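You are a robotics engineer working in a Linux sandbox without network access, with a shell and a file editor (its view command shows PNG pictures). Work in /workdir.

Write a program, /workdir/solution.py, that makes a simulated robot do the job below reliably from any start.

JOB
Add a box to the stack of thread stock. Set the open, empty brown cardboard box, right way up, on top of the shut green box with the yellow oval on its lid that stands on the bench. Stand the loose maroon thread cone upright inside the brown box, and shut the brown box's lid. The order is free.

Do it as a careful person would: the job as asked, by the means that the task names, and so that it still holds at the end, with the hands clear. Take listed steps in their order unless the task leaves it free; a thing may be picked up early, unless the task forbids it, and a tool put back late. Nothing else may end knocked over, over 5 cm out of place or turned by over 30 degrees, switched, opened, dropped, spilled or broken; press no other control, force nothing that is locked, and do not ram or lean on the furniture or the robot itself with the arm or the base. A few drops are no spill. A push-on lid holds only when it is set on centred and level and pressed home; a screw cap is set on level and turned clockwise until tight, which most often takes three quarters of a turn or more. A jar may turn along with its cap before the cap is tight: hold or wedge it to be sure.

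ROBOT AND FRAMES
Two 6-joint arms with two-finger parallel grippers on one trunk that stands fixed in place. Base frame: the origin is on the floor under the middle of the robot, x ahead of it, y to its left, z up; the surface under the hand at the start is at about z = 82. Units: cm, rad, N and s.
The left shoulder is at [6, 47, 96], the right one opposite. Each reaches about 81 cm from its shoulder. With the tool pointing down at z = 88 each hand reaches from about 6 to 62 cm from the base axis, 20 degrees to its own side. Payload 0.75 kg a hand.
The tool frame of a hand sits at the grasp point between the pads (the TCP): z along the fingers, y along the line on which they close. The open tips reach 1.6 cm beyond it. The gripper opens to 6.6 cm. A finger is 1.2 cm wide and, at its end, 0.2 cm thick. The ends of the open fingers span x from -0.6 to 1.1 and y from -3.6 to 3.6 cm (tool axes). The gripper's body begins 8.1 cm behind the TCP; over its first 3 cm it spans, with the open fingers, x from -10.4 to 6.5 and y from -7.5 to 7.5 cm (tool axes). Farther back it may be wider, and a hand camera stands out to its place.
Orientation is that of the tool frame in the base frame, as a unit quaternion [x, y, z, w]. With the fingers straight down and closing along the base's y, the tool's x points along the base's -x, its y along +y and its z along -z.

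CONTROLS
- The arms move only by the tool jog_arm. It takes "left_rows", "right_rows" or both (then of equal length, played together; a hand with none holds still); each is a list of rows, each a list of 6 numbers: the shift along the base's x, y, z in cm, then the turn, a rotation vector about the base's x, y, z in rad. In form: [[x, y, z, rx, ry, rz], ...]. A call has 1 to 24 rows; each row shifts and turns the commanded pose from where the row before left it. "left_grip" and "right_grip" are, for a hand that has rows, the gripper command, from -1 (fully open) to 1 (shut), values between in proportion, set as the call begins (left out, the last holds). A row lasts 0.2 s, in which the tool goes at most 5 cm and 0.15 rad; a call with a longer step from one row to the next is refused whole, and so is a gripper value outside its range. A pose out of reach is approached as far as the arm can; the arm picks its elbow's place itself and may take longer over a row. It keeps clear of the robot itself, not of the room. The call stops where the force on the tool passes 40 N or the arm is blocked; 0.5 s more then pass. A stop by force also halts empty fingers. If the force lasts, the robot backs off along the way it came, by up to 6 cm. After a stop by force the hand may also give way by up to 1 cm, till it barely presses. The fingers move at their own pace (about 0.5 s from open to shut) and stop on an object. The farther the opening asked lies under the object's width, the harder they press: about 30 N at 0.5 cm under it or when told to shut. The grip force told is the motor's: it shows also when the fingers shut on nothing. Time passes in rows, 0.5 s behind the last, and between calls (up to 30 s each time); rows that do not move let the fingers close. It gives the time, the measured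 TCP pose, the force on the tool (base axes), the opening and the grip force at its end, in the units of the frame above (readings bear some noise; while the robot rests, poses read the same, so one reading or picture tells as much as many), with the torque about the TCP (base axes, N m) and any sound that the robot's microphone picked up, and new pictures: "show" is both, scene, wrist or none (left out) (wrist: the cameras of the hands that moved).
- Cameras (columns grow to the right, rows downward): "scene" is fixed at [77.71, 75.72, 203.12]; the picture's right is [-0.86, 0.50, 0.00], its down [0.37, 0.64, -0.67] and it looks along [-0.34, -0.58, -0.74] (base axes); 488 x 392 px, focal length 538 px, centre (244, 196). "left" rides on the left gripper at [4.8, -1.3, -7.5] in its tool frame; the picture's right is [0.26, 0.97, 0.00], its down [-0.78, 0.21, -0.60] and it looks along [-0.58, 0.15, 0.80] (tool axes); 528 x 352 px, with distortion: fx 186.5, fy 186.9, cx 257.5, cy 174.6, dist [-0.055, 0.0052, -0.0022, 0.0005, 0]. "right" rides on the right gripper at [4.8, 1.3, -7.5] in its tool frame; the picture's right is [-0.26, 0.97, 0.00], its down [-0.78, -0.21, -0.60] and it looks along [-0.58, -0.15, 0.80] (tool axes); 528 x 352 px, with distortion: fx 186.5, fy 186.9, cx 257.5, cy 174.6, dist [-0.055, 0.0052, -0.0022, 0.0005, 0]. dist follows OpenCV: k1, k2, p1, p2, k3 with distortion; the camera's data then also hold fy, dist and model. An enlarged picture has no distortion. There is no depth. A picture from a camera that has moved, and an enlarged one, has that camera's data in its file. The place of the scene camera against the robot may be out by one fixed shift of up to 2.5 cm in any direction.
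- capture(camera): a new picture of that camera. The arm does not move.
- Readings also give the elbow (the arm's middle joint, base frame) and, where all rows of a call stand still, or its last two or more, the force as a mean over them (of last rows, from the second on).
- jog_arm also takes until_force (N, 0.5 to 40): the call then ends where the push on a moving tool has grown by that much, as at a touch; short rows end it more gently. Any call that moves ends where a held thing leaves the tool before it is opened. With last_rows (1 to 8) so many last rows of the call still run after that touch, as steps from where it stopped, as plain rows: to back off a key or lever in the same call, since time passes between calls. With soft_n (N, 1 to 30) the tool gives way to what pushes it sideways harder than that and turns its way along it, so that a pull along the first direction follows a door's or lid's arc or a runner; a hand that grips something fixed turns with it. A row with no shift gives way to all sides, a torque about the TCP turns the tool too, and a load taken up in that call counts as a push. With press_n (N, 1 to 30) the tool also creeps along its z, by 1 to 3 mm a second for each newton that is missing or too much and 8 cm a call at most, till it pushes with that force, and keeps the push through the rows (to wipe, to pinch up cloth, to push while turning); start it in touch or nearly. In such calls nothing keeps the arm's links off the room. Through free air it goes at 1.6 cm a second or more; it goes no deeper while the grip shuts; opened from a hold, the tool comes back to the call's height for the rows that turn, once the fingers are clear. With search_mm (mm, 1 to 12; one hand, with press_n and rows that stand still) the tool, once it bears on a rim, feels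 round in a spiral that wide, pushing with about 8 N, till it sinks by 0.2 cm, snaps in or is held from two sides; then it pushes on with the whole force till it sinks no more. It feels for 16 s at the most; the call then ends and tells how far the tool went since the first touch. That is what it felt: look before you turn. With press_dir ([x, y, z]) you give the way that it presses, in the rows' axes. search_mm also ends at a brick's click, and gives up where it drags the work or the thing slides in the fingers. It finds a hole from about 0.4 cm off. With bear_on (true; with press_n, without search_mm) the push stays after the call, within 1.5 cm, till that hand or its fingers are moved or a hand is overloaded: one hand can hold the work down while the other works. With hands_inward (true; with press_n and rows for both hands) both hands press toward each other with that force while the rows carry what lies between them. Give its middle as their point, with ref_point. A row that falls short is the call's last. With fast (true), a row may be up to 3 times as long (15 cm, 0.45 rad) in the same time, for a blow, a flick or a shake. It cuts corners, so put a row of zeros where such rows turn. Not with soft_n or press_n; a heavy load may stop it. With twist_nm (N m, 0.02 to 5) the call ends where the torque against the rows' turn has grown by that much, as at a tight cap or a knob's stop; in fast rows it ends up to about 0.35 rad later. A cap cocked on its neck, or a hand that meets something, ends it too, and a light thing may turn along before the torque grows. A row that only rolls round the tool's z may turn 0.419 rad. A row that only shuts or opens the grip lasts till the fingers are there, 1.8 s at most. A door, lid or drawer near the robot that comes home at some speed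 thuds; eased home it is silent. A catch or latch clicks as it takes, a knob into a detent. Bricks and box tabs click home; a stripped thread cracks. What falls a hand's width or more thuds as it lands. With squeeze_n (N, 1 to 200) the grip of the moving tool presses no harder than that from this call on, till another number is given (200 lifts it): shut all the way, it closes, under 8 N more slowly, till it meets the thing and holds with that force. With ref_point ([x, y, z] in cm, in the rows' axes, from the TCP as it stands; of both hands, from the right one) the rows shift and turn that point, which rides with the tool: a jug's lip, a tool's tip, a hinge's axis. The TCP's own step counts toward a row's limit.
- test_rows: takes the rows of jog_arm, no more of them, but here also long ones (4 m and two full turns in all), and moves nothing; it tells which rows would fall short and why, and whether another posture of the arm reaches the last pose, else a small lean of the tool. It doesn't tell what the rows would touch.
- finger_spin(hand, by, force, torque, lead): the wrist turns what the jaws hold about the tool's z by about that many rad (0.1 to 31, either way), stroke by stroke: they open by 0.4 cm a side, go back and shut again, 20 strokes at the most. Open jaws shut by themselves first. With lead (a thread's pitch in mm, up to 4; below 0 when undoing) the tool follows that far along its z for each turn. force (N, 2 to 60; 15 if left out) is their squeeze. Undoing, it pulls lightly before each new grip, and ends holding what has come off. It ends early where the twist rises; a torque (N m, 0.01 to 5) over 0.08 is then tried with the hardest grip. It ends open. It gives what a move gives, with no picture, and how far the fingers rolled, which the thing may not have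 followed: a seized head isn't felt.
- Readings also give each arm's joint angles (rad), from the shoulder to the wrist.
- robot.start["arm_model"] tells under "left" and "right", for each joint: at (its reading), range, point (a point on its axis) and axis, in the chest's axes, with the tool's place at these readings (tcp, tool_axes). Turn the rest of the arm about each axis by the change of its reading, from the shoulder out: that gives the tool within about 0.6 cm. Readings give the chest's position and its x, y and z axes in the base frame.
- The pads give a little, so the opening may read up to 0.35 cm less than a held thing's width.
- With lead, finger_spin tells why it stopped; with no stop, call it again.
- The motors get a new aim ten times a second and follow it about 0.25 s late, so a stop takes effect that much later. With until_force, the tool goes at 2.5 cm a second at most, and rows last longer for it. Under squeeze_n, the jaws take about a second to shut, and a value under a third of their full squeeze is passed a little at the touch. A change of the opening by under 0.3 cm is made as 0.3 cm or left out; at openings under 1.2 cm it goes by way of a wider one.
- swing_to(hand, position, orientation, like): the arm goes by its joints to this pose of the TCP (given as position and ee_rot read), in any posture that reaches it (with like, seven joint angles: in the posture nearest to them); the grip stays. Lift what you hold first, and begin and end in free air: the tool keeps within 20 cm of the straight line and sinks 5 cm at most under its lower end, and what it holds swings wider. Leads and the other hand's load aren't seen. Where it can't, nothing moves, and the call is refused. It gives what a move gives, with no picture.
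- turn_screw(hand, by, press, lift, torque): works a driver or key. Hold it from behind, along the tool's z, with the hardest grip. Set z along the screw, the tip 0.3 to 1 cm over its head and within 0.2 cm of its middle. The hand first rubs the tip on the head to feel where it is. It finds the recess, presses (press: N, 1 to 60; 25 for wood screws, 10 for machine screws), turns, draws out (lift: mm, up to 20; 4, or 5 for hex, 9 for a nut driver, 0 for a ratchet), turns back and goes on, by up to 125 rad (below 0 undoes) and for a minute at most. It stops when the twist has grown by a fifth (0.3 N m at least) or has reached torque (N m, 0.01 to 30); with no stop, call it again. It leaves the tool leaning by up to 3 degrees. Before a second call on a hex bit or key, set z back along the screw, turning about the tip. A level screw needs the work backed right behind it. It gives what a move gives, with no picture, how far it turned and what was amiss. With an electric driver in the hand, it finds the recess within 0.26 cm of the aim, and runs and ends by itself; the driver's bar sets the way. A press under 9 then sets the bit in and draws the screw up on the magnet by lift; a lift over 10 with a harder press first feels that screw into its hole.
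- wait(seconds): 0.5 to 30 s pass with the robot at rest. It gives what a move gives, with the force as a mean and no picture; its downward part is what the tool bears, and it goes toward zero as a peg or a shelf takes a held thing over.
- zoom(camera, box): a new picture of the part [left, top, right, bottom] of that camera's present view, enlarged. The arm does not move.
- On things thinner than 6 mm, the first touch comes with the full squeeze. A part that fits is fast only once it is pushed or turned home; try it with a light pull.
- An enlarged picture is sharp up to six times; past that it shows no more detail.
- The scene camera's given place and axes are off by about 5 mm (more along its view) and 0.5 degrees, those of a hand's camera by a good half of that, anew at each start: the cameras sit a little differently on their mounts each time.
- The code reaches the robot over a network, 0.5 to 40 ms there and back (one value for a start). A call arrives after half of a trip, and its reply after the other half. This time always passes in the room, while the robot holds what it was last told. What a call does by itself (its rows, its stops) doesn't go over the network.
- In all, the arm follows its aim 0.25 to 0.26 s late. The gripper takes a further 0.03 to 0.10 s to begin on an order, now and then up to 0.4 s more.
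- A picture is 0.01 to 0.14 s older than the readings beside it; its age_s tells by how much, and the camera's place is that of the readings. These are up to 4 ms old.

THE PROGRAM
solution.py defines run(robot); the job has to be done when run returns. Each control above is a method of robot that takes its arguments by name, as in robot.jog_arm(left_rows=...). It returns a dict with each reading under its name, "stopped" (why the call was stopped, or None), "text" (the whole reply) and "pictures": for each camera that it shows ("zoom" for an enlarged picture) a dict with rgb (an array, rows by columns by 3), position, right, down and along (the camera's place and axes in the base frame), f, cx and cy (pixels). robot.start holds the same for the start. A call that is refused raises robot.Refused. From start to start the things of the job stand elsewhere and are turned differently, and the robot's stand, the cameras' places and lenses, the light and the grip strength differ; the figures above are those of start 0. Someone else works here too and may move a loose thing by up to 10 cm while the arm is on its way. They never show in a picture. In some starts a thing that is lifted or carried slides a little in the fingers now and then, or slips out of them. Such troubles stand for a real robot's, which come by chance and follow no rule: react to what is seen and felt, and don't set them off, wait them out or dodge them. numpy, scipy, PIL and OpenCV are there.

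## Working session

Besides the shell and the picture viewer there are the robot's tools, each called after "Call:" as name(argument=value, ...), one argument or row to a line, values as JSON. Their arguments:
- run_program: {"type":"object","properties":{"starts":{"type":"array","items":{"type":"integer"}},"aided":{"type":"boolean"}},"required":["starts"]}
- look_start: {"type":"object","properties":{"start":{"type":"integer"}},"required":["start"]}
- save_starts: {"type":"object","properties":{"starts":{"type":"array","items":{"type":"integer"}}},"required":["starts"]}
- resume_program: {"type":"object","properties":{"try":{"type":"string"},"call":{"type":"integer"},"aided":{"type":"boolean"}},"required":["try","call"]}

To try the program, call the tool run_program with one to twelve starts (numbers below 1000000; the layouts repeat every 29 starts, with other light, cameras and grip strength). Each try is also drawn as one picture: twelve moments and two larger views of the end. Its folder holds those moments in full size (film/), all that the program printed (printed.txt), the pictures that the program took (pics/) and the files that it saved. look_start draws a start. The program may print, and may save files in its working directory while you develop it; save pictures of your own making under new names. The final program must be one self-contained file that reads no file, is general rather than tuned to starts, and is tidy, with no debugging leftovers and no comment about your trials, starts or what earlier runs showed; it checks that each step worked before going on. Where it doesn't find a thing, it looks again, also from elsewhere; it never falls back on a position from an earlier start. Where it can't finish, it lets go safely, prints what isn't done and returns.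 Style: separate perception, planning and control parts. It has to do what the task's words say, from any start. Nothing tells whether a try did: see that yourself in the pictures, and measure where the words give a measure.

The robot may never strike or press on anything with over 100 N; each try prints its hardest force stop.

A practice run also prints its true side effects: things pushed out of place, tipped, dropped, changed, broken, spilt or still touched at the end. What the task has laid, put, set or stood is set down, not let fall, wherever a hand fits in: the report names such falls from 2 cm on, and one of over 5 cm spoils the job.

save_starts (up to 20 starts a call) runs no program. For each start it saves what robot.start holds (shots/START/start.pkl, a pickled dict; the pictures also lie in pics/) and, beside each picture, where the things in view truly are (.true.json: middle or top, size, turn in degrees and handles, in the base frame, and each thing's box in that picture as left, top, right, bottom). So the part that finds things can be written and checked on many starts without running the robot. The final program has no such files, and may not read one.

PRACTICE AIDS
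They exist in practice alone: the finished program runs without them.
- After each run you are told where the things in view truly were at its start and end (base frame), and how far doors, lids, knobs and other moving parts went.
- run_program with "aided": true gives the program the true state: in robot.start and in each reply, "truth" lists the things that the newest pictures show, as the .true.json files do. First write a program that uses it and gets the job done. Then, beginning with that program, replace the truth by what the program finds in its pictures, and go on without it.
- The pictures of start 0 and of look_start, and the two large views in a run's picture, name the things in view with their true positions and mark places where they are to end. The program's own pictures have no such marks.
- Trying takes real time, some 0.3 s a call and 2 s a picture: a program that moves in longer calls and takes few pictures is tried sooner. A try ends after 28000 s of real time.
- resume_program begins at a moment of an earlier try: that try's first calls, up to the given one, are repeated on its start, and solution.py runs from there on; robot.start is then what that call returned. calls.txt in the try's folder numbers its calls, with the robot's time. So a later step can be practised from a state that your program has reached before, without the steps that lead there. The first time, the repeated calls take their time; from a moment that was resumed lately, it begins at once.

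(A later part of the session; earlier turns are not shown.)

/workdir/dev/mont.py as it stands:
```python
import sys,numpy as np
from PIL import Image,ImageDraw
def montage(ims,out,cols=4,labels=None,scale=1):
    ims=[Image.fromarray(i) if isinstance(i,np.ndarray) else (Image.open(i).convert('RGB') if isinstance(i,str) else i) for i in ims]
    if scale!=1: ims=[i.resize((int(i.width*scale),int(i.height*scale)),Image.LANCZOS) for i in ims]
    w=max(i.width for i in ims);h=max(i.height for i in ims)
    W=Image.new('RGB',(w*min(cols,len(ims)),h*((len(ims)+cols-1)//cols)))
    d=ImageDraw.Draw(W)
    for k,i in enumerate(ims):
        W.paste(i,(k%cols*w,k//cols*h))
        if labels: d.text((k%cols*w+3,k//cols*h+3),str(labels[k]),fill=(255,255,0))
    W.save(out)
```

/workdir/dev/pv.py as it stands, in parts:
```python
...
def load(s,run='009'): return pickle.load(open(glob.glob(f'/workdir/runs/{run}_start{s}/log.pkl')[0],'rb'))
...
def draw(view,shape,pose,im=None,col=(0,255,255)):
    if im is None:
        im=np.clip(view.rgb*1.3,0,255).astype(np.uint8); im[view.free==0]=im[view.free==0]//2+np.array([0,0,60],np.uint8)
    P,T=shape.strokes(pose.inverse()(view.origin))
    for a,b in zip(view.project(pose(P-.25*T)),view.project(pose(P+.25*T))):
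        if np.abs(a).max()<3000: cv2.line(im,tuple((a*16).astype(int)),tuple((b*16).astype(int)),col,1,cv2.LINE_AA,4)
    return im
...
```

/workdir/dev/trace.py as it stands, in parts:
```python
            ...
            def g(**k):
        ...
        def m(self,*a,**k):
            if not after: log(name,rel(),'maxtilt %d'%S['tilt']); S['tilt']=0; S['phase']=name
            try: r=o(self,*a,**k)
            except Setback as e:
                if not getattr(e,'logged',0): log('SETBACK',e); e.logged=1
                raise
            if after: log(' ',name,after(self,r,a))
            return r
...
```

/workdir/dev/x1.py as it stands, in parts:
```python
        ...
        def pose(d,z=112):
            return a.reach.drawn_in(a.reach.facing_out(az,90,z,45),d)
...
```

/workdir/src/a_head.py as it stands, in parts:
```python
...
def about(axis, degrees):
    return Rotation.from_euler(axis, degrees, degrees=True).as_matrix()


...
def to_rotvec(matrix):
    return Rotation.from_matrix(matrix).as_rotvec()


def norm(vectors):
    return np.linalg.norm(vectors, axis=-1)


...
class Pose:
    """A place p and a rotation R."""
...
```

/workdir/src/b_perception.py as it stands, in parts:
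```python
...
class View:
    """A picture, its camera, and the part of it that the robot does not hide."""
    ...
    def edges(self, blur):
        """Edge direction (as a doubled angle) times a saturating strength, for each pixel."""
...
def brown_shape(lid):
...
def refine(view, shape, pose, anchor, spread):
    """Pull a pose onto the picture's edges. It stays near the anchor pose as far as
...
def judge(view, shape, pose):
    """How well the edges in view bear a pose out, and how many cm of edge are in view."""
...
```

Call:
run_program(
  starts=[2,7,8,10,1,3],
  aided=true,
)

```text
start 2: the program ran to its end; ended at 547 s after 456 calls; force stops 1, the hardest at 40 N; side effects: none; picture: runs/013_start2/film.png
truly, at the start (base frame, cm): old empty box middle [61.5, -27.1, 86.8], turned 127.0 degrees; top of the Tajuleem box of red thread top [50.0, 5.0, 93.8], turned -90.0 degrees; thread cone middle [41.3, 20.1, 86.4], turned 101.0 degrees; lid middle [66.4, -33.7, 98.0], turned to 110.0 degrees (shut 0.0, open 130.0); thread cone middle [40.0, 7.6, 87.7], turned -90.0 degrees; lid middle [50.0, 4.4, 93.6], turned to -0.0 degrees (shut 0.0, open 130.0); Tajuleem box of red thread middle [50.0, 5.0, 87.7], turned -90.0 degrees
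truly, at the end (base frame, cm): old empty box middle [47.9, 5.1, 98.6], turned -89.0 degrees; top of the Tajuleem box of red thread top [50.0, 5.0, 93.8], turned -90.0 degrees; thread cone middle [44.9, 3.0, 98.5], turned 110.0 degrees; heap box top [47.9, 5.1, 94.1], turned -89.0 degrees; lid middle [47.9, 4.5, 103.6], turned to -0.0 degrees (shut 0.0, open 130.0)
truly, parts that move: lid turns from 0 (shut) to 130 (open) degrees: 110 at the start, 110 to 110 on the way, 110 at the end; lid turns from 0 (shut) to 130 (open) degrees: -0 at the start, -0 to -0 on the way, -0 at the end; lid turns from 0 (shut) to 130 (open) degrees: 110 at the start, -0 to 110 on the way, -0 at the end; sample drawer slides from 0 (shut) to 320 (open) mm: 0 at the start, 0 to 0 on the way, 0 at the end; supplies drawer slides from 0 (shut) to 320 (open) mm: 0 at the start, 0 to 0 on the way, 0 at the end; stationery drawer slides from 0 (shut) to 320 (open) mm: 0 at the start, 0 to 0 on the way, 0 at the end; lid turns from 0 (shut) to 130 (open) degrees: 110 at the start, 110 to 110 on the way, 110 at the end; lid turns from 0 (shut) to 130 (open) degrees: 110 at the start, 110 to 110 on the way, 110 at the end
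Setback: the brown box is not under the hand
Setback: the brown box is not under the hand
Setback: the brown box is not under the hand
Setback: the brown box is not under the hand
Setback: the brown box is not under the hand
Setback: the brown box is not under the hand
Setback: the brown box is not under the hand
Setback: the brown box is not under the hand
Setback: the brown box is not under the hand
Setback: the brown box is not under the hand
Setback: the right arm stopped: stopped in row 1 (right hand): the force on the tool passed its limit at 40 N (the readings are from after the stop); the commanded pose is now the measured one
Setback: the brown box is not under the hand
Setback: the brown box is not under the hand
Setback: the brown box is not under the hand
Setback: the brown box is not under the hand
Done: the brown box stands shut on the green box, with the cone in it.

start 7: the program crashed; ended at 464 s after 268 calls; force stops 0; side effects: none; picture: runs/013_start7/film.png
truly, at the start (base frame, cm): old empty box middle [60.0, -23.8, 86.8], turned -127.0 degrees; top of the Tajuleem box of red thread top [50.0, 0.0, 93.8], turned -90.0 degrees; thread cone middle [39.9, 10.8, 86.4], turned 44.0 degrees; heap box top [60.0, -23.8, 82.3], turned -127.0 degrees; lid middle [64.9, -17.3, 98.0], turned to 110.0 degrees (shut 0.0, open 130.0); thread cone middle [40.0, 2.7, 87.7], turned -90.0 degrees; lid middle [50.0, -0.6, 93.6], turned to -0.0 degrees (shut 0.0, open 130.0); thread cone middle [40.0, -2.4, 87.7], turned -53.0 degrees; Tajuleem box of red thread middle [50.0, 0.0, 87.7], turned -90.0 degrees
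truly, at the end (base frame, cm): old empty box middle [60.0, -23.8, 86.8], turned -127.0 degrees; top of the Tajuleem box of red thread top [50.0, 0.0, 93.8], turned -90.0 degrees; thread cone middle [39.9, 10.8, 86.4], turned 44.0 degrees; lid middle [64.9, -17.3, 98.0], turned to 110.0 degrees (shut 0.0, open 130.0)
truly, parts that move: lid turns from 0 (shut) to 130 (open) degrees: 110 at the start, 110 to 110 on the way, 110 at the end; lid turns from 0 (shut) to 130 (open) degrees: -0 at the start, -0 to -0 on the way, -0 at the end; lid turns from 0 (shut) to 130 (open) degrees: 110 at the start, 110 to 110 on the way, 110 at the end; sample drawer slides from 0 (shut) to 320 (open) mm: 0 at the start, 0 to 0 on the way, 0 at the end
onger where it was
Setback: the cone is no longer where it was
Setback: the cone is no longer where it was
Setback: the cone is no longer where it was
Traceback (most recent call last):
  File "solution.py", line 1525, in run
    try: _run(Proxy())
         ~~~~^^^^^^^^^
  File "solution.py", line 1434, in run
    Job(robot).run()
    ~~~~~~~~~~~~~~^^
  File "solution.py", line 1424, in run
    if self.step():
       ~~~~~~~~~^^
  File "solution.py", line 1389, in step
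    self.take_cone()
    ~~~~~~~~~~~~~~^^
  File "solution.py", line 1513, in m
    try: r=o(self,*a,**k)
           ~^^^^^^^^^^^^^
  File "solution.py", line 1161, in take_cone
    self.cone = self.find_cone()
                ~~~~~~~~~~~~~~^^
  File "solution.py", line 1139, in find_cone
    self.travel(arm, pose, tolerance=1)
    ~~~~~~~~~~~^^^^^^^^^^^^^^^^^^^^^^^^
  File "solution.py", line 1067, in travel
    arm.follow(route(arm.reach, arm.aim, goal, balls, self.obstacles(), detours), pace, tolerance)
    ~~~~~~~~~~^^^^^^^^^^^^^^^^^^^^^^^^^^^^^^^^^^^^^^^^^^^^^^^^^^^^^^^^^^^^^^^^^^^^^^^^^^^^^^^^^^^^
  File "solution.py", line 1000, in follow
    self.glide(waypoints[-1], pace)
    ~~~~~~~~~~^^^^^^^^^^^^^^^^^^^^^
  File "solution.py", line 985, in glide
    self.play([self.reach.drawn_in(blend(start, goal, (piece + share) / pieces), Reach.UTMOST)
    ~~~~~~~~~^^^^^^^^^^^^^^^^^^^^^^^^^^^^^^^^^^^^^^^^^^^^^^^^^^^^^^^^^^^^^^^^^^^^^^^^^^^^^^^^^
  File "solution.py", line 963, in play
    count = steps_between(self.command, command, 4.8, 0.145)
  File "solution.py", line 564, in steps_between
    return int(np.ceil(max(norm(b.p - a.p) / length, norm(to_rotvec(b.R @ a.R.T)) / radians, 1e-3)))
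                                                          ~~~~~~~~~^^^^^^^^^^^^^
  File "solution.py", line 49, in to_rotvec
    return Rotation.from_matrix(matrix).as_rotvec()
           ~~~~~~~~~~~~~~~~~~~~^^^^^^^^
  File "scipy/spatial/transform/_rotation.pyx", line 1143, in scipy.spatial.transform._rotation.Rotation.from_matrix
ValueError: Non-positive determinant (left-handed or null coordinate frame) in rotation matrix 0: [[ 0.  0. -0.]
 [ 0.  0. -0.]
 [-0. -0.  0.]].

start 8: the program ran to its end; ended at 269 s after 248 calls; force stops 0; side effects: none; picture: runs/013_start8/film.png
truly, at the start (base frame, cm): old empty box middle [51.0, -26.9, 86.8], turned 125.0 degrees; top of the Tajuleem box of red thread top [45.0, 0.0, 93.8], turned -90.0 degrees; thread cone middle [35.1, 27.8, 86.4], turned 19.0 degrees; heap box top [51.0, -26.9, 82.3], turned 125.0 degrees; lid middle [55.7, -33.6, 98.0], turned to 110.0 degrees (shut 0.0, open 130.0); lid middle [45.0, -0.6, 93.6], turned to -0.0 degrees (shut 0.0, open 130.0); index card middle [55.5, 48.5, 82.1], turned -90.0 degrees; Tajuleem box of red thread middle [45.0, 0.0, 87.7], turned -90.0 degrees
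truly, at the end (base frame, cm): old empty box middle [41.1, -0.6, 98.6], turned -87.0 degrees; top of the Tajuleem box of red thread top [45.0, 0.0, 93.8], turned -90.0 degrees; thread cone middle [35.7, -2.1, 98.5], turned -2.0 degrees; heap box top [41.1, -0.6, 94.1], turned -87.0 degrees; lid middle [41.2, -1.1, 103.6], turned to -0.0 degrees (shut 0.0, open 130.0)
truly, parts that move: lid turns from 0 (shut) to 130 (open) degrees: 110 at the start, 110 to 110 on the way, 110 at the end; lid turns from 0 (shut) to 130 (open) degrees: -0 at the start, -0 to -0 on the way, -0 at the end; supplies drawer slides from 0 (shut) to 320 (open) mm: 0 at the start, 0 to 0 on the way, 0 at the end; lid turns from 0 (shut) to 130 (open) degrees: 110 at the start, -0 to 110 on the way, -0 at the end; stationery drawer slides from 0 (shut) to 320 (open) mm: 0 at the start, 0 to 0 on the way, 0 at the end; sample drawer slides from 0 (shut) to 320 (open) mm: 0 at the start, 0 to 0 on the way, 0 at the end; shop scale tare button slides from 0 (shut) to 2 (open) mm: -0 at the start, -0 to -0 on the way, -0 at the end; lid turns from 0 (shut) to 130 (open) degrees: 110.1 at the start, 110.1 to 110.1 on the way, 110.1 at the end
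Setback: the brown box is not under the hand
Setback: the brown box is not under the hand
Done: the brown box stands shut on the green box, with the cone in it.

start 10: the program ran to its end; ended at 843 s after 701 calls; force stops 1, the hardest at 40 N; side effects: rack box cone is still touched; picture: runs/013_start10/film.png
truly, at the start (base frame, cm): old empty box middle [51.8, -26.5, 86.8], turned 130.0 degrees; top of the Tajuleem box of red thread top [40.0, 0.0, 93.8], turned -90.0 degrees; thread cone middle [37.0, 17.2, 86.4], turned -158.0 degrees; heap box top [51.8, -26.5, 82.3], turned 130.0 degrees; lid middle [57.0, -32.7, 98.0], turned to 110.0 degrees (shut 0.0, open 130.0); lid middle [40.0, -0.6, 93.6], turned to -0.0 degrees (shut 0.0, open 130.0); index card middle [50.5, 48.5, 82.1], turned -90.0 degrees; rubber stamp middle [51.0, 33.0, 85.9], turned -90.0 degrees; Tajuleem box of red thread middle [40.0, 0.0, 87.7], turned -90.0 degrees; nail brush middle [52.0, 64.0, 83.7], turned -90.0 degrees
truly, at the end (base frame, cm): old empty box middle [36.8, 2.4, 98.6], turned -67.0 degrees; top of the Tajuleem box of red thread top [40.0, 0.2, 93.8], turned -90.0 degrees; thread cone middle [35.9, 27.6, 88.9], turned -146.0 degrees; heap box top [36.8, 2.4, 94.1], turned -67.0 degrees; lid middle [32.9, 11.6, 108.8], turned to 129.3 degrees (shut 0.0, open 130.0); rubber stamp middle [51.0, 33.0, 85.9], turned -90.0 degrees; thread cone middle [59.0, 22.0, 87.4], turned 20.0 degrees; thread cone middle [29.9, 2.9, 87.7], turned -90.0 degrees; index card middle [50.5, 48.5, 82.1], turned -90.0 degrees; Tajuleem box of red thread middle [40.0, 0.2, 87.7], turned -90.0 degrees; lid middle [40.0, -0.3, 93.6], turned to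 -0.0 degrees (shut 0.0, open 130.0); ink pad middle [66.0, 36.0, 82.8], turned -90.0 degrees; thread cone middle [29.9, -2.2, 87.7], turned -53.0 degrees; thread cone middle [67.0, 23.0, 87.4], turned 70.0 degrees; fresh shade label middle [59.5, 48.5, 82.2], turned -90.0 degrees; label backing card middle [59.5, 48.5, 82.1], turned -180.0 degrees
truly, parts that move: lid turns from 0 (shut) to 130 (open) degrees: 110 at the start, 110 to 110 on the way, 110 at the end; lid turns from 0 (shut) to 130 (open) degrees: -0 at the start, -0 to -0 on the way, -0 at the end; shop scale tare button slides from 0 (shut) to 2 (open) mm: -0 at the start, -0 to -0 on the way, -0 at the end; supplies drawer slides from 0 (shut) to 320 (open) mm: 0 at the start, 0 to 0 on the way, 0 at the end; lid turns from 0 (shut) to 130 (open) degrees: 110 at the start, 110 to 110 on the way, 110 at the end; stationery drawer slides from 0 (shut) to 320 (open) mm: 0 at the start, 0 to 0 on the way, 0 at the end; sample drawer slides from 0 (shut) to 320 (open) mm: 0 at the start, 0 to 0 on the way, 0 at the end; lid turns from 0 (shut) to 130 (open) degrees: 110 at the start, 110 to 110 on the way, 110 at the end
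Setback: the brown box is not under the hand
Setback: the brown box is not under the hand
Setback: the brown box is not under the hand
Setback: the brown box is not under the hand
Setback: the brown box is not under the hand
Setback: the brown box is not under the hand
Setback: the brown box is not under the hand
Setback: the brown box is not under the hand
Setback: the left arm stopped: stopped in row 9 (left hand): the force on the tool passed its limit at 40 N (the readings are from after the stop) (hand on the other arm); the commanded pose is now the measured one
Setback: the brown box is not in front of the hand
Not done.

start 1: the program ran to its end; ended at 251 s after 225 calls; force stops 0; side effects: none; picture: runs/013_start1/film.png
truly, at the start (base frame, cm): old empty box middle [55.4, -17.3, 86.8], turned 142.0 degrees; top of the Tajuleem box of red thread top [50.0, 10.0, 93.8], turned -90.0 degrees; thread cone middle [50.9, 40.8, 86.4], turned 99.0 degrees; heap box top [55.4, -17.3, 82.3], turned 142.0 degrees; lid middle [61.8, -22.4, 98.0], turned to 110.0 degrees (shut 0.0, open 130.0); lid middle [50.0, 9.4, 93.6], turned to -0.0 degrees (shut 0.0, open 130.0); thread cone middle [40.0, 12.7, 87.7], turned -90.0 degrees; Tajuleem box of red thread middle [50.0, 10.0, 87.7], turned -90.0 degrees
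truly, at the end (base frame, cm): old empty box middle [46.3, 9.2, 98.6], turned -95.0 degrees; top of the Tajuleem box of red thread top [50.0, 10.0, 93.8], turned -90.0 degrees; thread cone middle [41.8, 8.9, 98.5], turned 61.0 degrees; lid middle [46.3, 8.7, 103.6], turned to -0.0 degrees (shut 0.0, open 130.0); rubber stamp middle [61.0, 43.0, 85.9], turned -90.0 degrees
truly, parts that move: lid turns from 0 (shut) to 130 (open) degrees: 110 at the start, 110 to 110 on the way, 110 at the end; lid turns from 0 (shut) to 130 (open) degrees: -0 at the start, -0 to -0 on the way, -0 at the end; lid turns from 0 (shut) to 130 (open) degrees: 110 at the start, -0 to 110 on the way, -0 at the end; sample drawer slides from 0 (shut) to 320 (open) mm: 0 at the start, 0 to 0 on the way, 0 at the end; lid turns from 0 (shut) to 130 (open) degrees: 111.3 at the start, 111.3 to 111.3 on the way, 111.3 at the end; lid turns from 0 (shut) to 130 (open) degrees: 111.3 at the start, 111.3 to 111.3 on the way, 111.3 at the end; lid turns from 0 (shut) to 130 (open) degrees: 111.3 at the start, 111.3 to 111.3 on the way, 111.3 at the end; lid turns from 0 (shut) to 130 (open) degrees: 111.3 at the start, 111.3 to 111.3 on the way, 111.3 at the end
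Setback: the brown box is not under the hand
Done: the brown box stands shut on the green box, with the cone in it.

start 3: the program ran to its end; ended at 292 s after 247 calls; force stops 0; side effects: none; picture: runs/013_start3/film.png
truly, at the start (base frame, cm): old empty box middle [60.0, -13.1, 86.8], turned -130.0 degrees; top of the Tajuleem box of red thread top [45.0, 15.0, 93.8], turned -90.0 degrees; thread cone middle [46.7, 25.8, 86.4], turned 41.0 degrees; lid middle [65.2, -6.8, 98.0], turned to 110.0 degrees (shut 0.0, open 130.0); lid middle [45.0, 14.4, 93.6], turned to -0.0 degrees (shut 0.0, open 130.0); Tajuleem box of red thread middle [45.0, 15.0, 87.7], turned -90.0 degrees
truly, at the end (base frame, cm): old empty box middle [42.9, 15.0, 98.6], turned -88.0 degrees; top of the Tajuleem box of red thread top [45.0, 15.0, 93.8], turned -90.0 degrees; thread cone middle [42.1, 13.7, 98.5], turned 59.0 degrees; heap box top [42.9, 15.0, 94.1], turned -88.0 degrees; lid middle [42.9, 14.4, 103.6], turned to -0.0 degrees (shut 0.0, open 130.0)
truly, parts that move: lid turns from 0 (shut) to 130 (open) degrees: 110 at the start, 110 to 110 on the way, 110 at the end; lid turns from 0 (shut) to 130 (open) degrees: -0 at the start, -0 to -0 on the way, -0 at the end; lid turns from 0 (shut) to 130 (open) degrees: 110 at the start, -0 to 110 on the way, -0 at the end; sample drawer slides from 0 (shut) to 320 (open) mm: 0 at the start, 0 to 0 on the way, 0 at the end; stationery drawer slides from 0 (shut) to 320 (open) mm: 0 at the start, 0 to 0 on the way, 0 at the end; lid turns from 0 (shut) to 130 (open) degrees: 109.8 at the start, 109.8 to 109.8 on the way, 109.8 at the end; lid turns from 0 (shut) to 130 (open) degrees: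 109.9 at the start, 109.9 to 109.9 on the way, 109.9 at the end; lid turns from 0 (shut) to 130 (open) degrees: 109.9 at the start, 109.9 to 109.9 on the way, 109.9 at the end
Setback: the left arm stopped: stopped in row 6 (left hand): the held thing left the tool; the commanded pose is now the measured one
Done: the brown box stands shut on the green box, with the cone in it.
```

```bash
cd /workdir; cat runs/013_start3/trace.txt | cut -c1-170; echo; sed -n 1,16p runs/013_start7/trace.txt | cut -c1-150; echo; grep -B3 -m3 SETBACK runs/013_start2/trace.txt | cut -c1-150
```

```text
  0 survey B/G[ 28.1  15.  -11.8] y-40 t0 C/B[-21.3 -35.2  -0.4] t0 L110 maxtilt 0
  3   fit01 G scene 0.60/224 t0.2 d[-2.3  8.3 -0. ] err[ 0.7 -1.7 -0. ] y0 t*0
  4   fit02 G scene 0.26/163 t0.3 d[  5.4 -24.5   0. ] err[  8.4 -69.5   0. ] y-85 t*0
  5   fit03 G scene 0.59/224 t0.4 d[ -2.3 -26.7  -0. ] err[ 0.7 -1.7 -0. ] y0 t*0
  6   fit04 G scene 0.70/224 t0.3 d[ 0. -0. -0.] err[ 0.7 -1.7 -0. ] y0 t*0
  7   fit05 B scene 0.45/189 t0.4 d[10.1  0.1 -0. ] err[ 0.7 -1.6  0. ] y1 t*0
  8   fit06 B scene 0.28/146 t0.5 d[ -8.4 -29.9  -0. ] err[-17.7  24.4   0. ] y34 t*0
  9   fit07 B scene 0.55/188 t0.7 d[-0.   0.1 -0. ] err[ 0.7 -1.5  0. ] y0 t*0
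  9 take_cone B/G[ 28.1  15.  -11.8] y-40 t0 C/B[-21.3 -35.2  -0.4] t0 L110 maxtilt 0
 10   grip left -1.00 -> 6.59
 12   fit08 C wrist 0.62/77 t3.3 d[ 1.  -8.9 -0.2] err[-0.2  0.6 -0.3] y0 t*0
 12   fit09 G wrist 0.71/117 t1.4 d[-1.2  2.1 -0.9] err[-0.5  0.5 -0.9] y0 t*0
 12   plan spot [ 1.5 -2. ] turn 20 lean 10
 14   fit10 C wrist 0.54/77 t2.1 d[-0.4 -0.4 -0.4] err[-0.2  0.3 -0.4] y0 t*0
 17   fit11 C wrist 0.53/74 t2.7 d[-7.5  1.1 -0.2] err[-0.4  0.3 -0.3] y0 t*0
 23   fit12 C wrist 0.63/74 t2.1 d[ 0.4 -0.1 -0.1] err[-0.1  0.4 -0.2] y0 t*0
 27   fit13 C wrist 0.59/74 t2.3 d[-0.  -0.  -0.2] err[-0.1  0.4 -0.3] y0 t*0
 30   grip left 1.00 -> 3.62
 33   fit14 C wrist 0.61/59 t2.3 d[ 0.1  0.  -0.2] err[ 0.   0.3 -0.5] y0 t*1
 33   check_cone grip point [-0.1 -0.2  7.1] lean 10
 34   STOPPED stopped in row 6 (left hand): the held thing left the tool; the commanded pose is now the measured one
 34 SETBACK the left arm stopped: stopped in row 6 (left hand): the held thing left the tool; the commanded pose is now the measured one
 34 recover B/G[ 28.1  15.  -11.8] y-40 t0 C/B[-17.5 -40.7  -0.4] t0 L110 maxtilt 0
 35   grip left -0.33 -> 4.45
 41   grip right -0.27 -> 4.19
 41 take_cone B/G[ 28.1  15.  -11.8] y-40 t0 C/B[-17.5 -40.7  -0.4] t0 L110 maxtilt 0
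 42   grip left -1.00 -> 6.59
 45   fit15 C wrist 0.69/77 t2.5 d[ -4.8 -10.6  -0.4] err[-0.3  0.5 -0.5] y0 t*0
 45   fit16 G wrist 0.72/122 t1.6 d[-0.4 -0.2 -1. ] err[-0.5  0.5 -1. ] y0 t*0
 45   plan spot [ 1.5 -2. ] turn 20 lean 10
 47   fit17 C wrist 0.55/77 t1.2 d[-0.2 -0.1 -0.4] err[-0.2  0.4 -0.4] y0 t*0
 52   fit18 C wrist 0.62/74 t1.8 d[ 0.1 -0.  -0.1] err[-0.2  0.4 -0.1] y0 t*0
 56   fit19 C wrist 0.57/74 t1.7 d[ 0.  -0.  -0.3] err[-0.1  0.4 -0.4] y0 t*0
 59   grip left 1.00 -> 3.6
 62   fit20 C wrist 0.60/58 t2.6 d[ 0.1 -0.  -0.1] err[-0.   0.3 -0.5] y0 t*1
 62   check_cone grip point [-0.2 -0.2  7. ] lean 10
 66   fit21 B scene 0.51/190 t0.5 d[-0.  -0.1 -0. ] err[-0.1  0.8  0. ] y0 t*0
 67   fit22 G scene 0.71/158 t0.1 d[-0.   0.1 -0. ] err[-0.2  0.6 -0. ] y0 t*0
 67   refresh lid 110 off [28.  14.9  0. ] yaw -40
 67 take_box B/G[ 28.1  15.  -11.8] y-40 t0 C/B[-31.7 -49.8   5.2] t1 L110 maxtilt 0
 68   grip right -1.00 -> 6.59
 70   fit23 B wrist 0.59/173 t2.2 d[ 0.  -0.1  0.2] err[-0.1  0.5  0.3] y-4 t*0
 74   grip right -0.27 -> 4.19
 75   fit24 B wrist 0.49/104 t5.0 d[ 1.  -0.8  0.1] err[ 0.6 -0.6  0.3] y-4 t*0
 83   grip right 1.00 -> 0.19 | B/G[ 28.1  15.  -11.8] y-40 t0 C/B[-31.7 -49.8   5.2] t1 L110 => B/G[ 28.8  15.1 -10.8] y-42 t6 C/B[-30.4 -51.4   4.2] t1 L110
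 83 put_box B/G[ 28.8  15.1 -10.8] y-42 t6 C/B[-30.4 -51.4   4.2] t1 L110 maxtilt 6
 99   set_down True at -1.0 stretch 42.1 lean 36
101   grip right -0.27 -> 4.19 | B/G[ 23.6   0.2 -11.3] y14 t2 C/B[-51.    9.6   4.7] t1 L110 => B/G[ 23.5   0.3 -11.8] y14 t0 C/B[-50.9   9.5   5.2] t1 L110
109   fit25 B scene 0.44/142 t0.3 d[0.2 0.4 0. ] err[-0.1  0.6  0.1] y-1 t*0
110   fit26 G scene 0.71/149 t0.1 d[ 0. -0. -0.] err[-0.2  0.6 -0. ] y0 t*0
110   refresh lid 110 off [23.5  0.2  0. ] yaw 13
110 take_box B/G[ 23.5   0.3 -11.8] y14 t0 C/B[-50.9   9.5   5.2] t1 L110 maxtilt 6
111   grip right -1.00 -> 6.59
113   fit27 B wrist 0.73/174 t1.3 d[ 0.6 -0.3  0.2] err[0.5 0.2 0.2] y-3 t*0
117   grip right -0.27 -> 4.19
118   fit28 B wrist 0.73/96 t3.8 d[-0.4 -1.5 -0.4] err[ 0.4 -1.4 -0.3] y-2 t*0
125   grip right 1.00 -> 0.19 | B/G[ 23.5   0.3 -11.8] y14 t0 C/B[-50.9   9.5   5.2] t1 L110 => B/G[ 23.3   0.8 -11.8] y14 t0 C/B[-50.8   9.    5.2] t1 L110
125 put_box B/G[ 23.3   0.8 -11.8] y14 t0 C/B[-50.8   9.    5.2] t1 L110 maxtilt 0
133   fit29 B scene 0.51/142 t8.3 d[-4.2  2.7 -0. ] err[-3.7  2.2  1.6] y-7 t*2
133   fit30 G scene 0.55/89 t0.1 d[-0.1 -0.1  0. ] err[-0.3  0.5  0. ] y0 t*0
140   set_down True at 2.3 stretch 54.9 lean 63
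142   fit31 B scene 0.53/96 t6.2 d[ 3.9 -0.  -0. ] err[-0.4  1.6  1. ] y-1 t*8
142   fit32 G scene 0.64/93 t0.1 d[ 0.1  0.  -0. ] err[-0.2  0.6 -0. ] y0 t*0
152   set_down True at 0.0 stretch 55.1 lean 63
154   fit33 B scene 0.55/95 t1.4 d[0.1 0.1 0. ] err[-0.2  0.6 -0.2] y-1 t*1
154   fit34 G scene 0.63/81 t0.1 d[-0.  -0.1  0. ] err[-0.2  0.4  0. ] y1 t*0
155   grip right -0.27 -> 4.19 | B/G[ 0.  -2.2  0.3] y2 t1 C/B[-28.2   0.4  -6.9] t1 L110 => B/G[ 0.  -2.1 -0. ] y2 t0 C/B[-28.2   0.3  -6.6] t1 L110
162   fit35 B scene 0.52/107 t0.5 d[ 0.2 -0.3  0. ] err[-0.1  0.6  0.1] y0 t*0
163   fit36 G scene 0.63/85 t0.1 d[-0.   0.1  0. ] err[-0.2  0.5  0. ] y1 t*0
163   refresh lid 110 off [-0.1 -2.  11.8] yaw 1
163 put_cone B/G[ 0.  -2.1 -0. ] y2 t0 C/B[-28.2   0.3  -6.6] t1 L110 maxtilt 8
164   fit37 C wrist 0.59/60 t1.7 d[ 0.1  0.2 -0.4] err[ 0.2  0.3 -0.9] y0 t*1
164   check_cone grip point [-0.5 -0.4  7.4] lean 12
164   plan spot [ 1.5 -1. ] turn 30 lean 12
170   fit38 B wrist 0.43/91 t1.4 d[-0.2  0.3 -0.2] err[-0.3  0.9 -0.2] y-0 t*0
172   fit39 C wrist 0.61/59 t1.1 d[-0.2 -0.   0.1] err[ 0.4  0.2 -0.9] y0 t*3
172   check_cone grip point [-0.5 -0.2  7.3] lean 12
173   fit40 B wrist 0.43/93 t0.4 d[ 0.4 -0.1 -0.6] err[ 0.4  0.4 -0.6] y-1 t*0
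179   fit41 B wrist 0.36/78 t0.0 d[0. 0. 0.] err[ 0.4  0.3 -0.6] y-1 t*0
188   set_down False at -0.2 stretch 50.4 lean 13
190   grip left -0.33 -> 4.4 | B/G[ 0.  -2.1 -0. ] y2 t0 C/B[ 1.3 -0.9 -0.1] t1 L110 => B/G[ 0.  -2.1 -0. ] y2 t0 C/B[ 1.3 -0.8 -0.1] t0 L110
198   fit42 C wrist 0.63/74 t1.1 d[-0.1  0.2  0.6] err[ 0.2  0.4 -0.3] y0 t*0
202   fit43 B scene 0.50/107 t0.8 d[-0.5 -0.2  0. ] err[-0.1  0.1 -0.6] y-1 t*0
203   fit44 G scene 0.69/145 t0.1 d[ 0.   0.1 -0. ] err[-0.2  0.6 -0. ] y0 t*0
203   refresh lid 110 off [ 0.4 -2.1 11.8] yaw 1
203 shut_lid B/G[ 0.  -2.1 -0. ] y2 t0 C/B[ 1.3 -0.8 -0.1] t0 L110 maxtilt 0
204   grip right -1.00 -> 6.59
206   fit45 B wrist 0.71/100 t3.3 d[ 0.6 -0.5  0.4] err[ 0.8 -0.4  0.5] y-2 t*0
212   grip left 1.00 -> 0.0
235   SOUND ['heard: thud']
236   set_down True at 0.1 stretch 47.2 lean 41
243   fit46 B wrist 0.67/64 t3.5 d[ 1.  -0.6  0.3] err[ 1.  -0.2  0.3] y2 t*0
246   fit47 B scene 0.50/60 t0.2 d[-0.   0.5  0. ] err[-0.1  0.6  0.1] y0 t*0
247   fit48 G scene 0.69/145 t0.1 d[ 0. -0. -0.] err[-0.2  0.6 -0. ] y0 t*0
247   refresh lid 0 off [-0.1 -2.1 11.8] yaw 2
247 END B/G[ 0.  -2.1 -0. ] y2 t0 C/B[ 1.3 -0.8 -0.1] t0 L-0 maxtilt 0 cpu 31

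  0 survey B/G[ 23.8  10.  -11.8] y-37 t0 C/B[-15.5 -36.9  -0.4] t0 L110 maxtilt 0
  3   fit01 G scene 0.60/249 t0.3 d[ 4. -4.  0.] err[2. 1. 0.] y0 t*0
  4   fit02 G scene 0.43/249 t1.8 d[-22.2 -10.    0. ] err[-24.4 -40.1  -0. ] y-90 t*0
  5   fit03 G scene 0.41/41 t0.1 d[-23.6  -1.5   0. ] err[-25.6  38.5   0. ] y-84 t*0
  6   fit04 G scene 0.71/249 t0.4 d[-0. -0.  0.] err[2. 1. 0.] y0 t*0
  7   fit05 B scene 0.42/192 t0.2 d[5.2 4.1 0. ] err[2.2 0.8 0.1] y1 t*0
  8   fit06 B scene 0.31/165 t0.2 d[ -8.4 -20.6  -0. ] err[-11.4  32.1   0. ] y49 t*0
  9   fit07 B scene 0.51/192 t0.5 d[ 0.   0.1 -0. ] err[2.2 0.9 0. ] y1 t*0
  9 take_cone B/G[ 23.8  10.  -11.8] y-37 t0 C/B[-15.5 -36.9  -0.4] t0 L110 maxtilt 0
 10   grip left -1.00 -> 6.6
 12   fit08 C wrist 0.65/55 t2.7 d[-10.2 -12.7  -0. ] err[ 1.7 -0.4 -0.1] y0 t*0
 12   fit09 G wrist 0.71/105 t1.7 d[-0.2 -1.3  0.1] err[ 1.6 -0.2  0.1] y1 t*0
 12   plan spot [-1. -6.] turn 90 lean 45
 14   fit10 C wrist 0.01/60 t4.3 d[-13.6 -13.6  -1.1] err[-11.5 -14.1  -1.2] y0 t*0
 14 SETBACK the cone is no longer where it was
 14 recover B/G[ 23.8  10.  -11.8] y-37 t0 C/B[-15.5 -36.9  -0.4] t0 L110 maxtilt 0

 44   fit16 B wrist 0.59/168 t8.6 d[1.8 0.5 0.8] err[0.7 0.7 0.8] y-1 t*0
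 47   grip right -0.27 -> 4.21 | B/G[ 32.1  11.5 -11.8] y-143 t0 C/B[ 57.8 -23.9   3.5] t3 L110 => B/G[ 32.1  11.5 -11.8] y-143 t0 C/B[ 57.8 -23.9   3
 48   fit17 B wrist 0.60/76 t8.0 d[-0.4 -0.7  0. ] err[-1.5  0.4 -0.6] y3 t*0
 48 SETBACK the brown box is not under the hand
--
 59   fit20 B wrist 0.61/168 t7.4 d[1.7 1.2 0.7] err[0.6 0.7 0.7] y-1 t*0
 62   grip right -0.27 -> 4.21
 63   fit21 B wrist 0.47/85 t3.6 d[ 3.3 -1.1 -1. ] err[ 1.8  0.7 -1.5] y2 t*0
 63 SETBACK the brown box is not under the hand
--
 74   fit24 B wrist 0.61/166 t7.5 d[1.7 1.  0.7] err[0.6 0.7 0.7] y-1 t*0
 77   grip right -0.27 -> 4.21
 78   fit25 B wrist 0.48/86 t4.3 d[ 3.4 -1.5 -1.5] err[ 1.9  0.4 -2. ] y2 t*0
 78 SETBACK the brown box is not under the hand
```

```bash
cd /workdir; cat > dev/fits.py <<'EOF'
import sys,glob;sys.path.insert(0,'/workdir/dev')
from mont import *
fs=[]
for a in sys.argv[1:]:
    if a.isdigit(): fs.append(d+'/fit%02d.jpg'%int(a))
    else: d=sorted(glob.glob('/workdir/runs/*'+a))[-1]
montage(fs,'/workdir/pics/z.png',cols=4 if len(fs)>9 else 3,scale=.7 if len(fs)>9 else .85)
EOF
grep -B1 -m2 SETBACK runs/013_start10/trace.txt runs/013_start8/trace.txt runs/013_start1/trace.txt -h| cut -c1-120; python dev/fits.py 013_start2 16 17 21 013_start7 10 013_start3 24 29 38 41 25
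```

```text
 37   fit15 B wrist 0.58/73 t12.5 d[-3.9  4.2  1.5] err[-4.4  4.2 -0.1] y-13 t*0
 37 SETBACK the brown box is not under the hand
--
 56   fit21 B wrist 0.57/81 t8.8 d[-3.3  2.4  1.1] err[-4.   2.7 -0.3] y-8 t*0
 56 SETBACK the brown box is not under the hand
--
 36   fit15 B wrist 0.61/116 t7.7 d[ 2.  -3.2 -3. ] err[ 0.2 -1.7 -3.2] y2 t*0
 36 SETBACK the brown box is not under the hand
--
 51   fit19 B wrist 0.62/114 t6.8 d[ 1.9 -3.1 -2.9] err[ 0.2 -1.7 -3.1] y2 t*0
 51 SETBACK the brown box is not under the hand
--
 82   fit19 B wrist 0.52/73 t13.5 d[-7.6  3.4  1.9] err[-0.8  9.2  2.1] y-26 t*0
 82 SETBACK the brown box is not under the hand
```

View /workdir/pics/z.png

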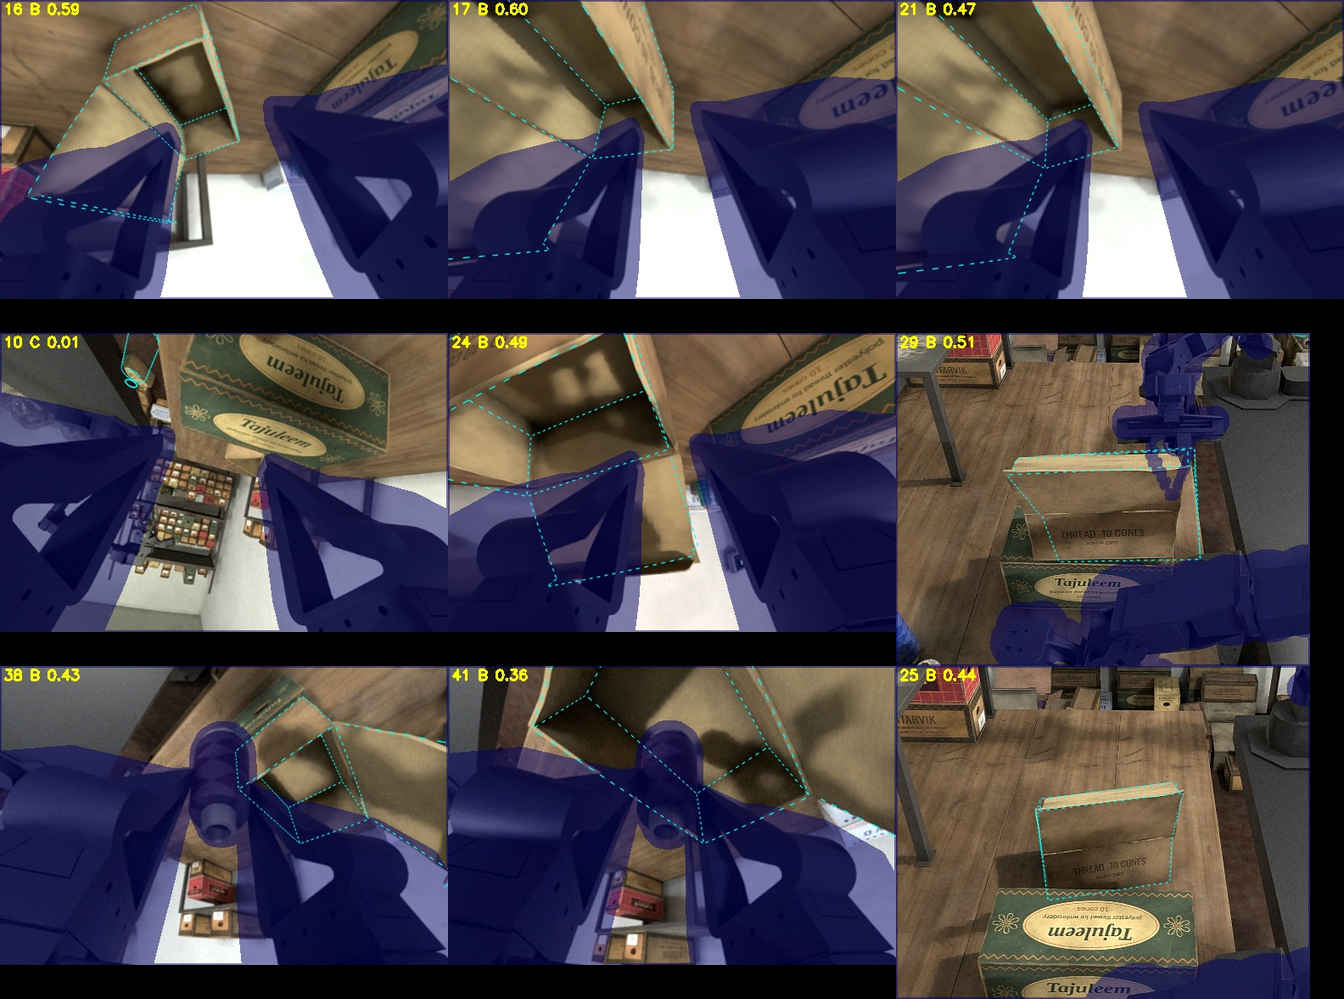

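```bash
cd /workdir; cat > dev/t10.py <<'EOF'
from pv import *
R=pickle.load(open('/workdir/runs/013_start2/rec.pkl','rb'))
for r in R:
    if r['kind']=='B' and 'dist' in r['pic'] and r['pic']['dist'] is not None and r['n']<60:
        v=View(r['pic']); skew=r['axes'].T@v.axes   # corrected = skew@raw
        t=r['truth']['B']; p,Rf,sc=r['fit']
        E=about('z',t['yaw'])@Rf.T@skew
        cam=E@skew.T@(r['origin']-p)+np.array(t['centre'])-[0,0,4.85]
        print(r['n'],'%.2f'%sc,'cam',v.origin,'skew',np.degrees(to_rotvec(skew)),'total',np.degrees(to_rotvec(E)),'camerr',cam-v.origin)
EOF
cd dev; python t10.py | head -12; awk '$1>=41 && $1<=48' ../runs/013_start2/jogs.txt | cut -c1-70; python - <<'EOF'
import pickle,numpy as np
s=pickle.load(open('/workdir/shots/0/start.pkl','rb'));m=s['arm_model']['right']
for k,v in m.items(): print(k,np.round(v,2).tolist() if not isinstance(v,str) else v)
EOF
```

```text
16 0.59 cam [ 43.09 -31.67 107.39] skew [-0.  0.  0.] total [3.27 7.93 0.7 ] camerr [ 2.29 -2.12  1.32]
17 0.60 cam [ 48.95 -24.05  99.95] skew [3.32 7.91 0.  ] total [-2.64  2.79 -3.76] camerr [1.09 1.5  0.09]
20 0.61 cam [ 42.47 -32.29 107.52] skew [ 0. -0. -0.] total [3.18 6.69 0.76] camerr [ 1.89 -2.12  1.05]
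21 0.47 cam [ 49.28 -24.04 100.11] skew [3.22 6.67 0.  ] total [ 5.8   9.19 -2.23] camerr [-0.5  -1.09  2.83]
24 0.61 cam [ 42.57 -32.18 107.43] skew [-0.  0.  0.] total [3.33 6.77 0.78] camerr [ 1.94 -2.15  1.04]
25 0.48 cam [ 49.31 -24.   100.32] skew [ 3.38  6.75 -0.  ] total [ 6.64  9.66 -1.4 ] camerr [-0.44 -1.28  3.45]
28 0.61 cam [ 42.47 -32.04 107.71] skew [-0.  0.  0.] total [3.36 7.09 0.89] camerr [ 2.06 -2.3   1.07]
29 0.50 cam [ 49.2  -23.92 100.32] skew [3.42 7.06 0.  ] total [ 5.8   9.48 -2.35] camerr [-0.53 -1.12  3.12]
32 0.60 cam [ 42.41 -32.15 107.61] skew [-0.  0.  0.] total [3.48 6.93 0.93] camerr [ 2.03 -2.29  1.06]
33 0.51 cam [ 49.29 -23.87 100.29] skew [3.54 6.9  0.  ] total [ 6.06  9.57 -2.15] camerr [-0.72 -1.26  3.3 ]
36 0.61 cam [ 42.44 -32.23 107.7 ] skew [ 0. -0. -0.] total [3.23 6.6  0.83] camerr [ 1.91 -2.19  1.02]
37 0.50 cam [ 49.29 -23.9  100.17] skew [ 3.28  6.57 -0.  ] total [ 5.74  9.76 -2.38] camerr [-0.61 -1.12  3.26]
42 48s right 1 [ 30.2 -47.  112.1] [3.4 0.3 0.9] 6.59  B/G[ 32.1  11.5
43 52s right 12 [ 50.1 -28.1 103.1] [-12.8  -5.9  -3.7] 6.59  B/G[ 32.
45 55s right 5 [ 55.8 -21.4  95.9] [-14.7  -8.5  -1. ] 6.59  B/G[ 32.1
46 55s right 1 [ 56.3 -20.9  96.1] [-14.4  -9.2  -0.8] 6.59  B/G[ 32.1
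47 56s right 1 [ 56.4 -20.9  96.2] [-11.1  -5.5   1.6] 4.21  B/G[ 32.1
at [0.62, -0.24, 0.0, 1.45, -0.0, 1.93, 0.62]
range [[-3.05, 3.05], [-1.82, 1.22], [0.0, 0.0], [0.03, 3.11], [-3.05, 3.05], [-1.83, 2.2], [-3.05, 3.05]]
point [[6.0, -47.0, -4.8], [6.0, -47.0, 0.0], [6.0, -47.0, 0.0], [4.98, -47.74, 30.56], [20.19, -36.78, 37.53], [27.79, -31.3, 41.02], [27.74, -31.35, 30.55]]
axis [[0.0, 0.0, 1.0], [-0.58, 0.81, 0.0], [0.0, 0.0, 0.0], [-0.58, 0.81, 0.0], [0.76, 0.55, 0.35], [-0.58, 0.81, -0.0], [-0.0, -0.0, -1.0]]Traceback (most recent call last):
  File "<stdin>", line 3, in <module>
    return _wrapfunc(a, 'round', decimals=decimals, out=out)
    return _wrapit(obj, method, *args, **kwds)
    result = getattr(arr, method)(*args, **kwds)
numpy._core._exceptions._UFuncOutputCastingError: Cannot cast ufunc 'multiply' output from dtype('float64') to dtype('bool') with casting rule 'same_kind'
```

```bash
cd /workdir; cat >> dev/pv.py <<'EOF'
def recs(run): return pickle.load(open(sorted(glob.glob(f'/workdir/runs/*{run}'))[-1]+'/rec.pkl','rb'))
def rview(r):
    v=View(r['pic']); v.origin,v.axes,v.free=r['origin'],r['axes'],r['free'].astype(np.float32); return v
def save(ims,cols=3,scale=.85):
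    fs=[]
    for i,im in enumerate(ims): fs.append('/workdir/pics/m%d.png'%i); cv2.imwrite(fs[-1],np.ascontiguousarray(im[...,::-1]))
    montage(fs,'/workdir/pics/z.png',cols=cols,scale=scale)
EOF
cat > dev/t10.py <<'EOF'
from pv import *
R={r['n']:r for r in recs('013_start2')}; ims=[]
for n in (17,21):
    r=R[n]; v=rview(r); g=Pose(*r['guess']); sh=brown_shape(110)
    f=refine(v,sh,g,g,[.8,.8,.6,1.2,1.2,1.5]); print(judge(v,sh,g).score,f.score,f.pose.p-g.p,f.pose.tilt)
    ims+= [draw(v,sh,g),draw(v,sh,f.pose)]
e=v.edges(0); ims.append(np.dstack([np.clip(norm(e)*255,0,255).astype(np.uint8)]*3)); ims.append(v.rgb)
save(ims,2,1.15)
EOF
cd dev; python t10.py
```

```text
0.3973310799003129 0.3961258522025816 [-0.32 -0.05  0.17] 0.7655349154475091
0.40647918175804426 0.41623870752022096 [-0.12  0.08  0.19] 0.7211002359912899
```

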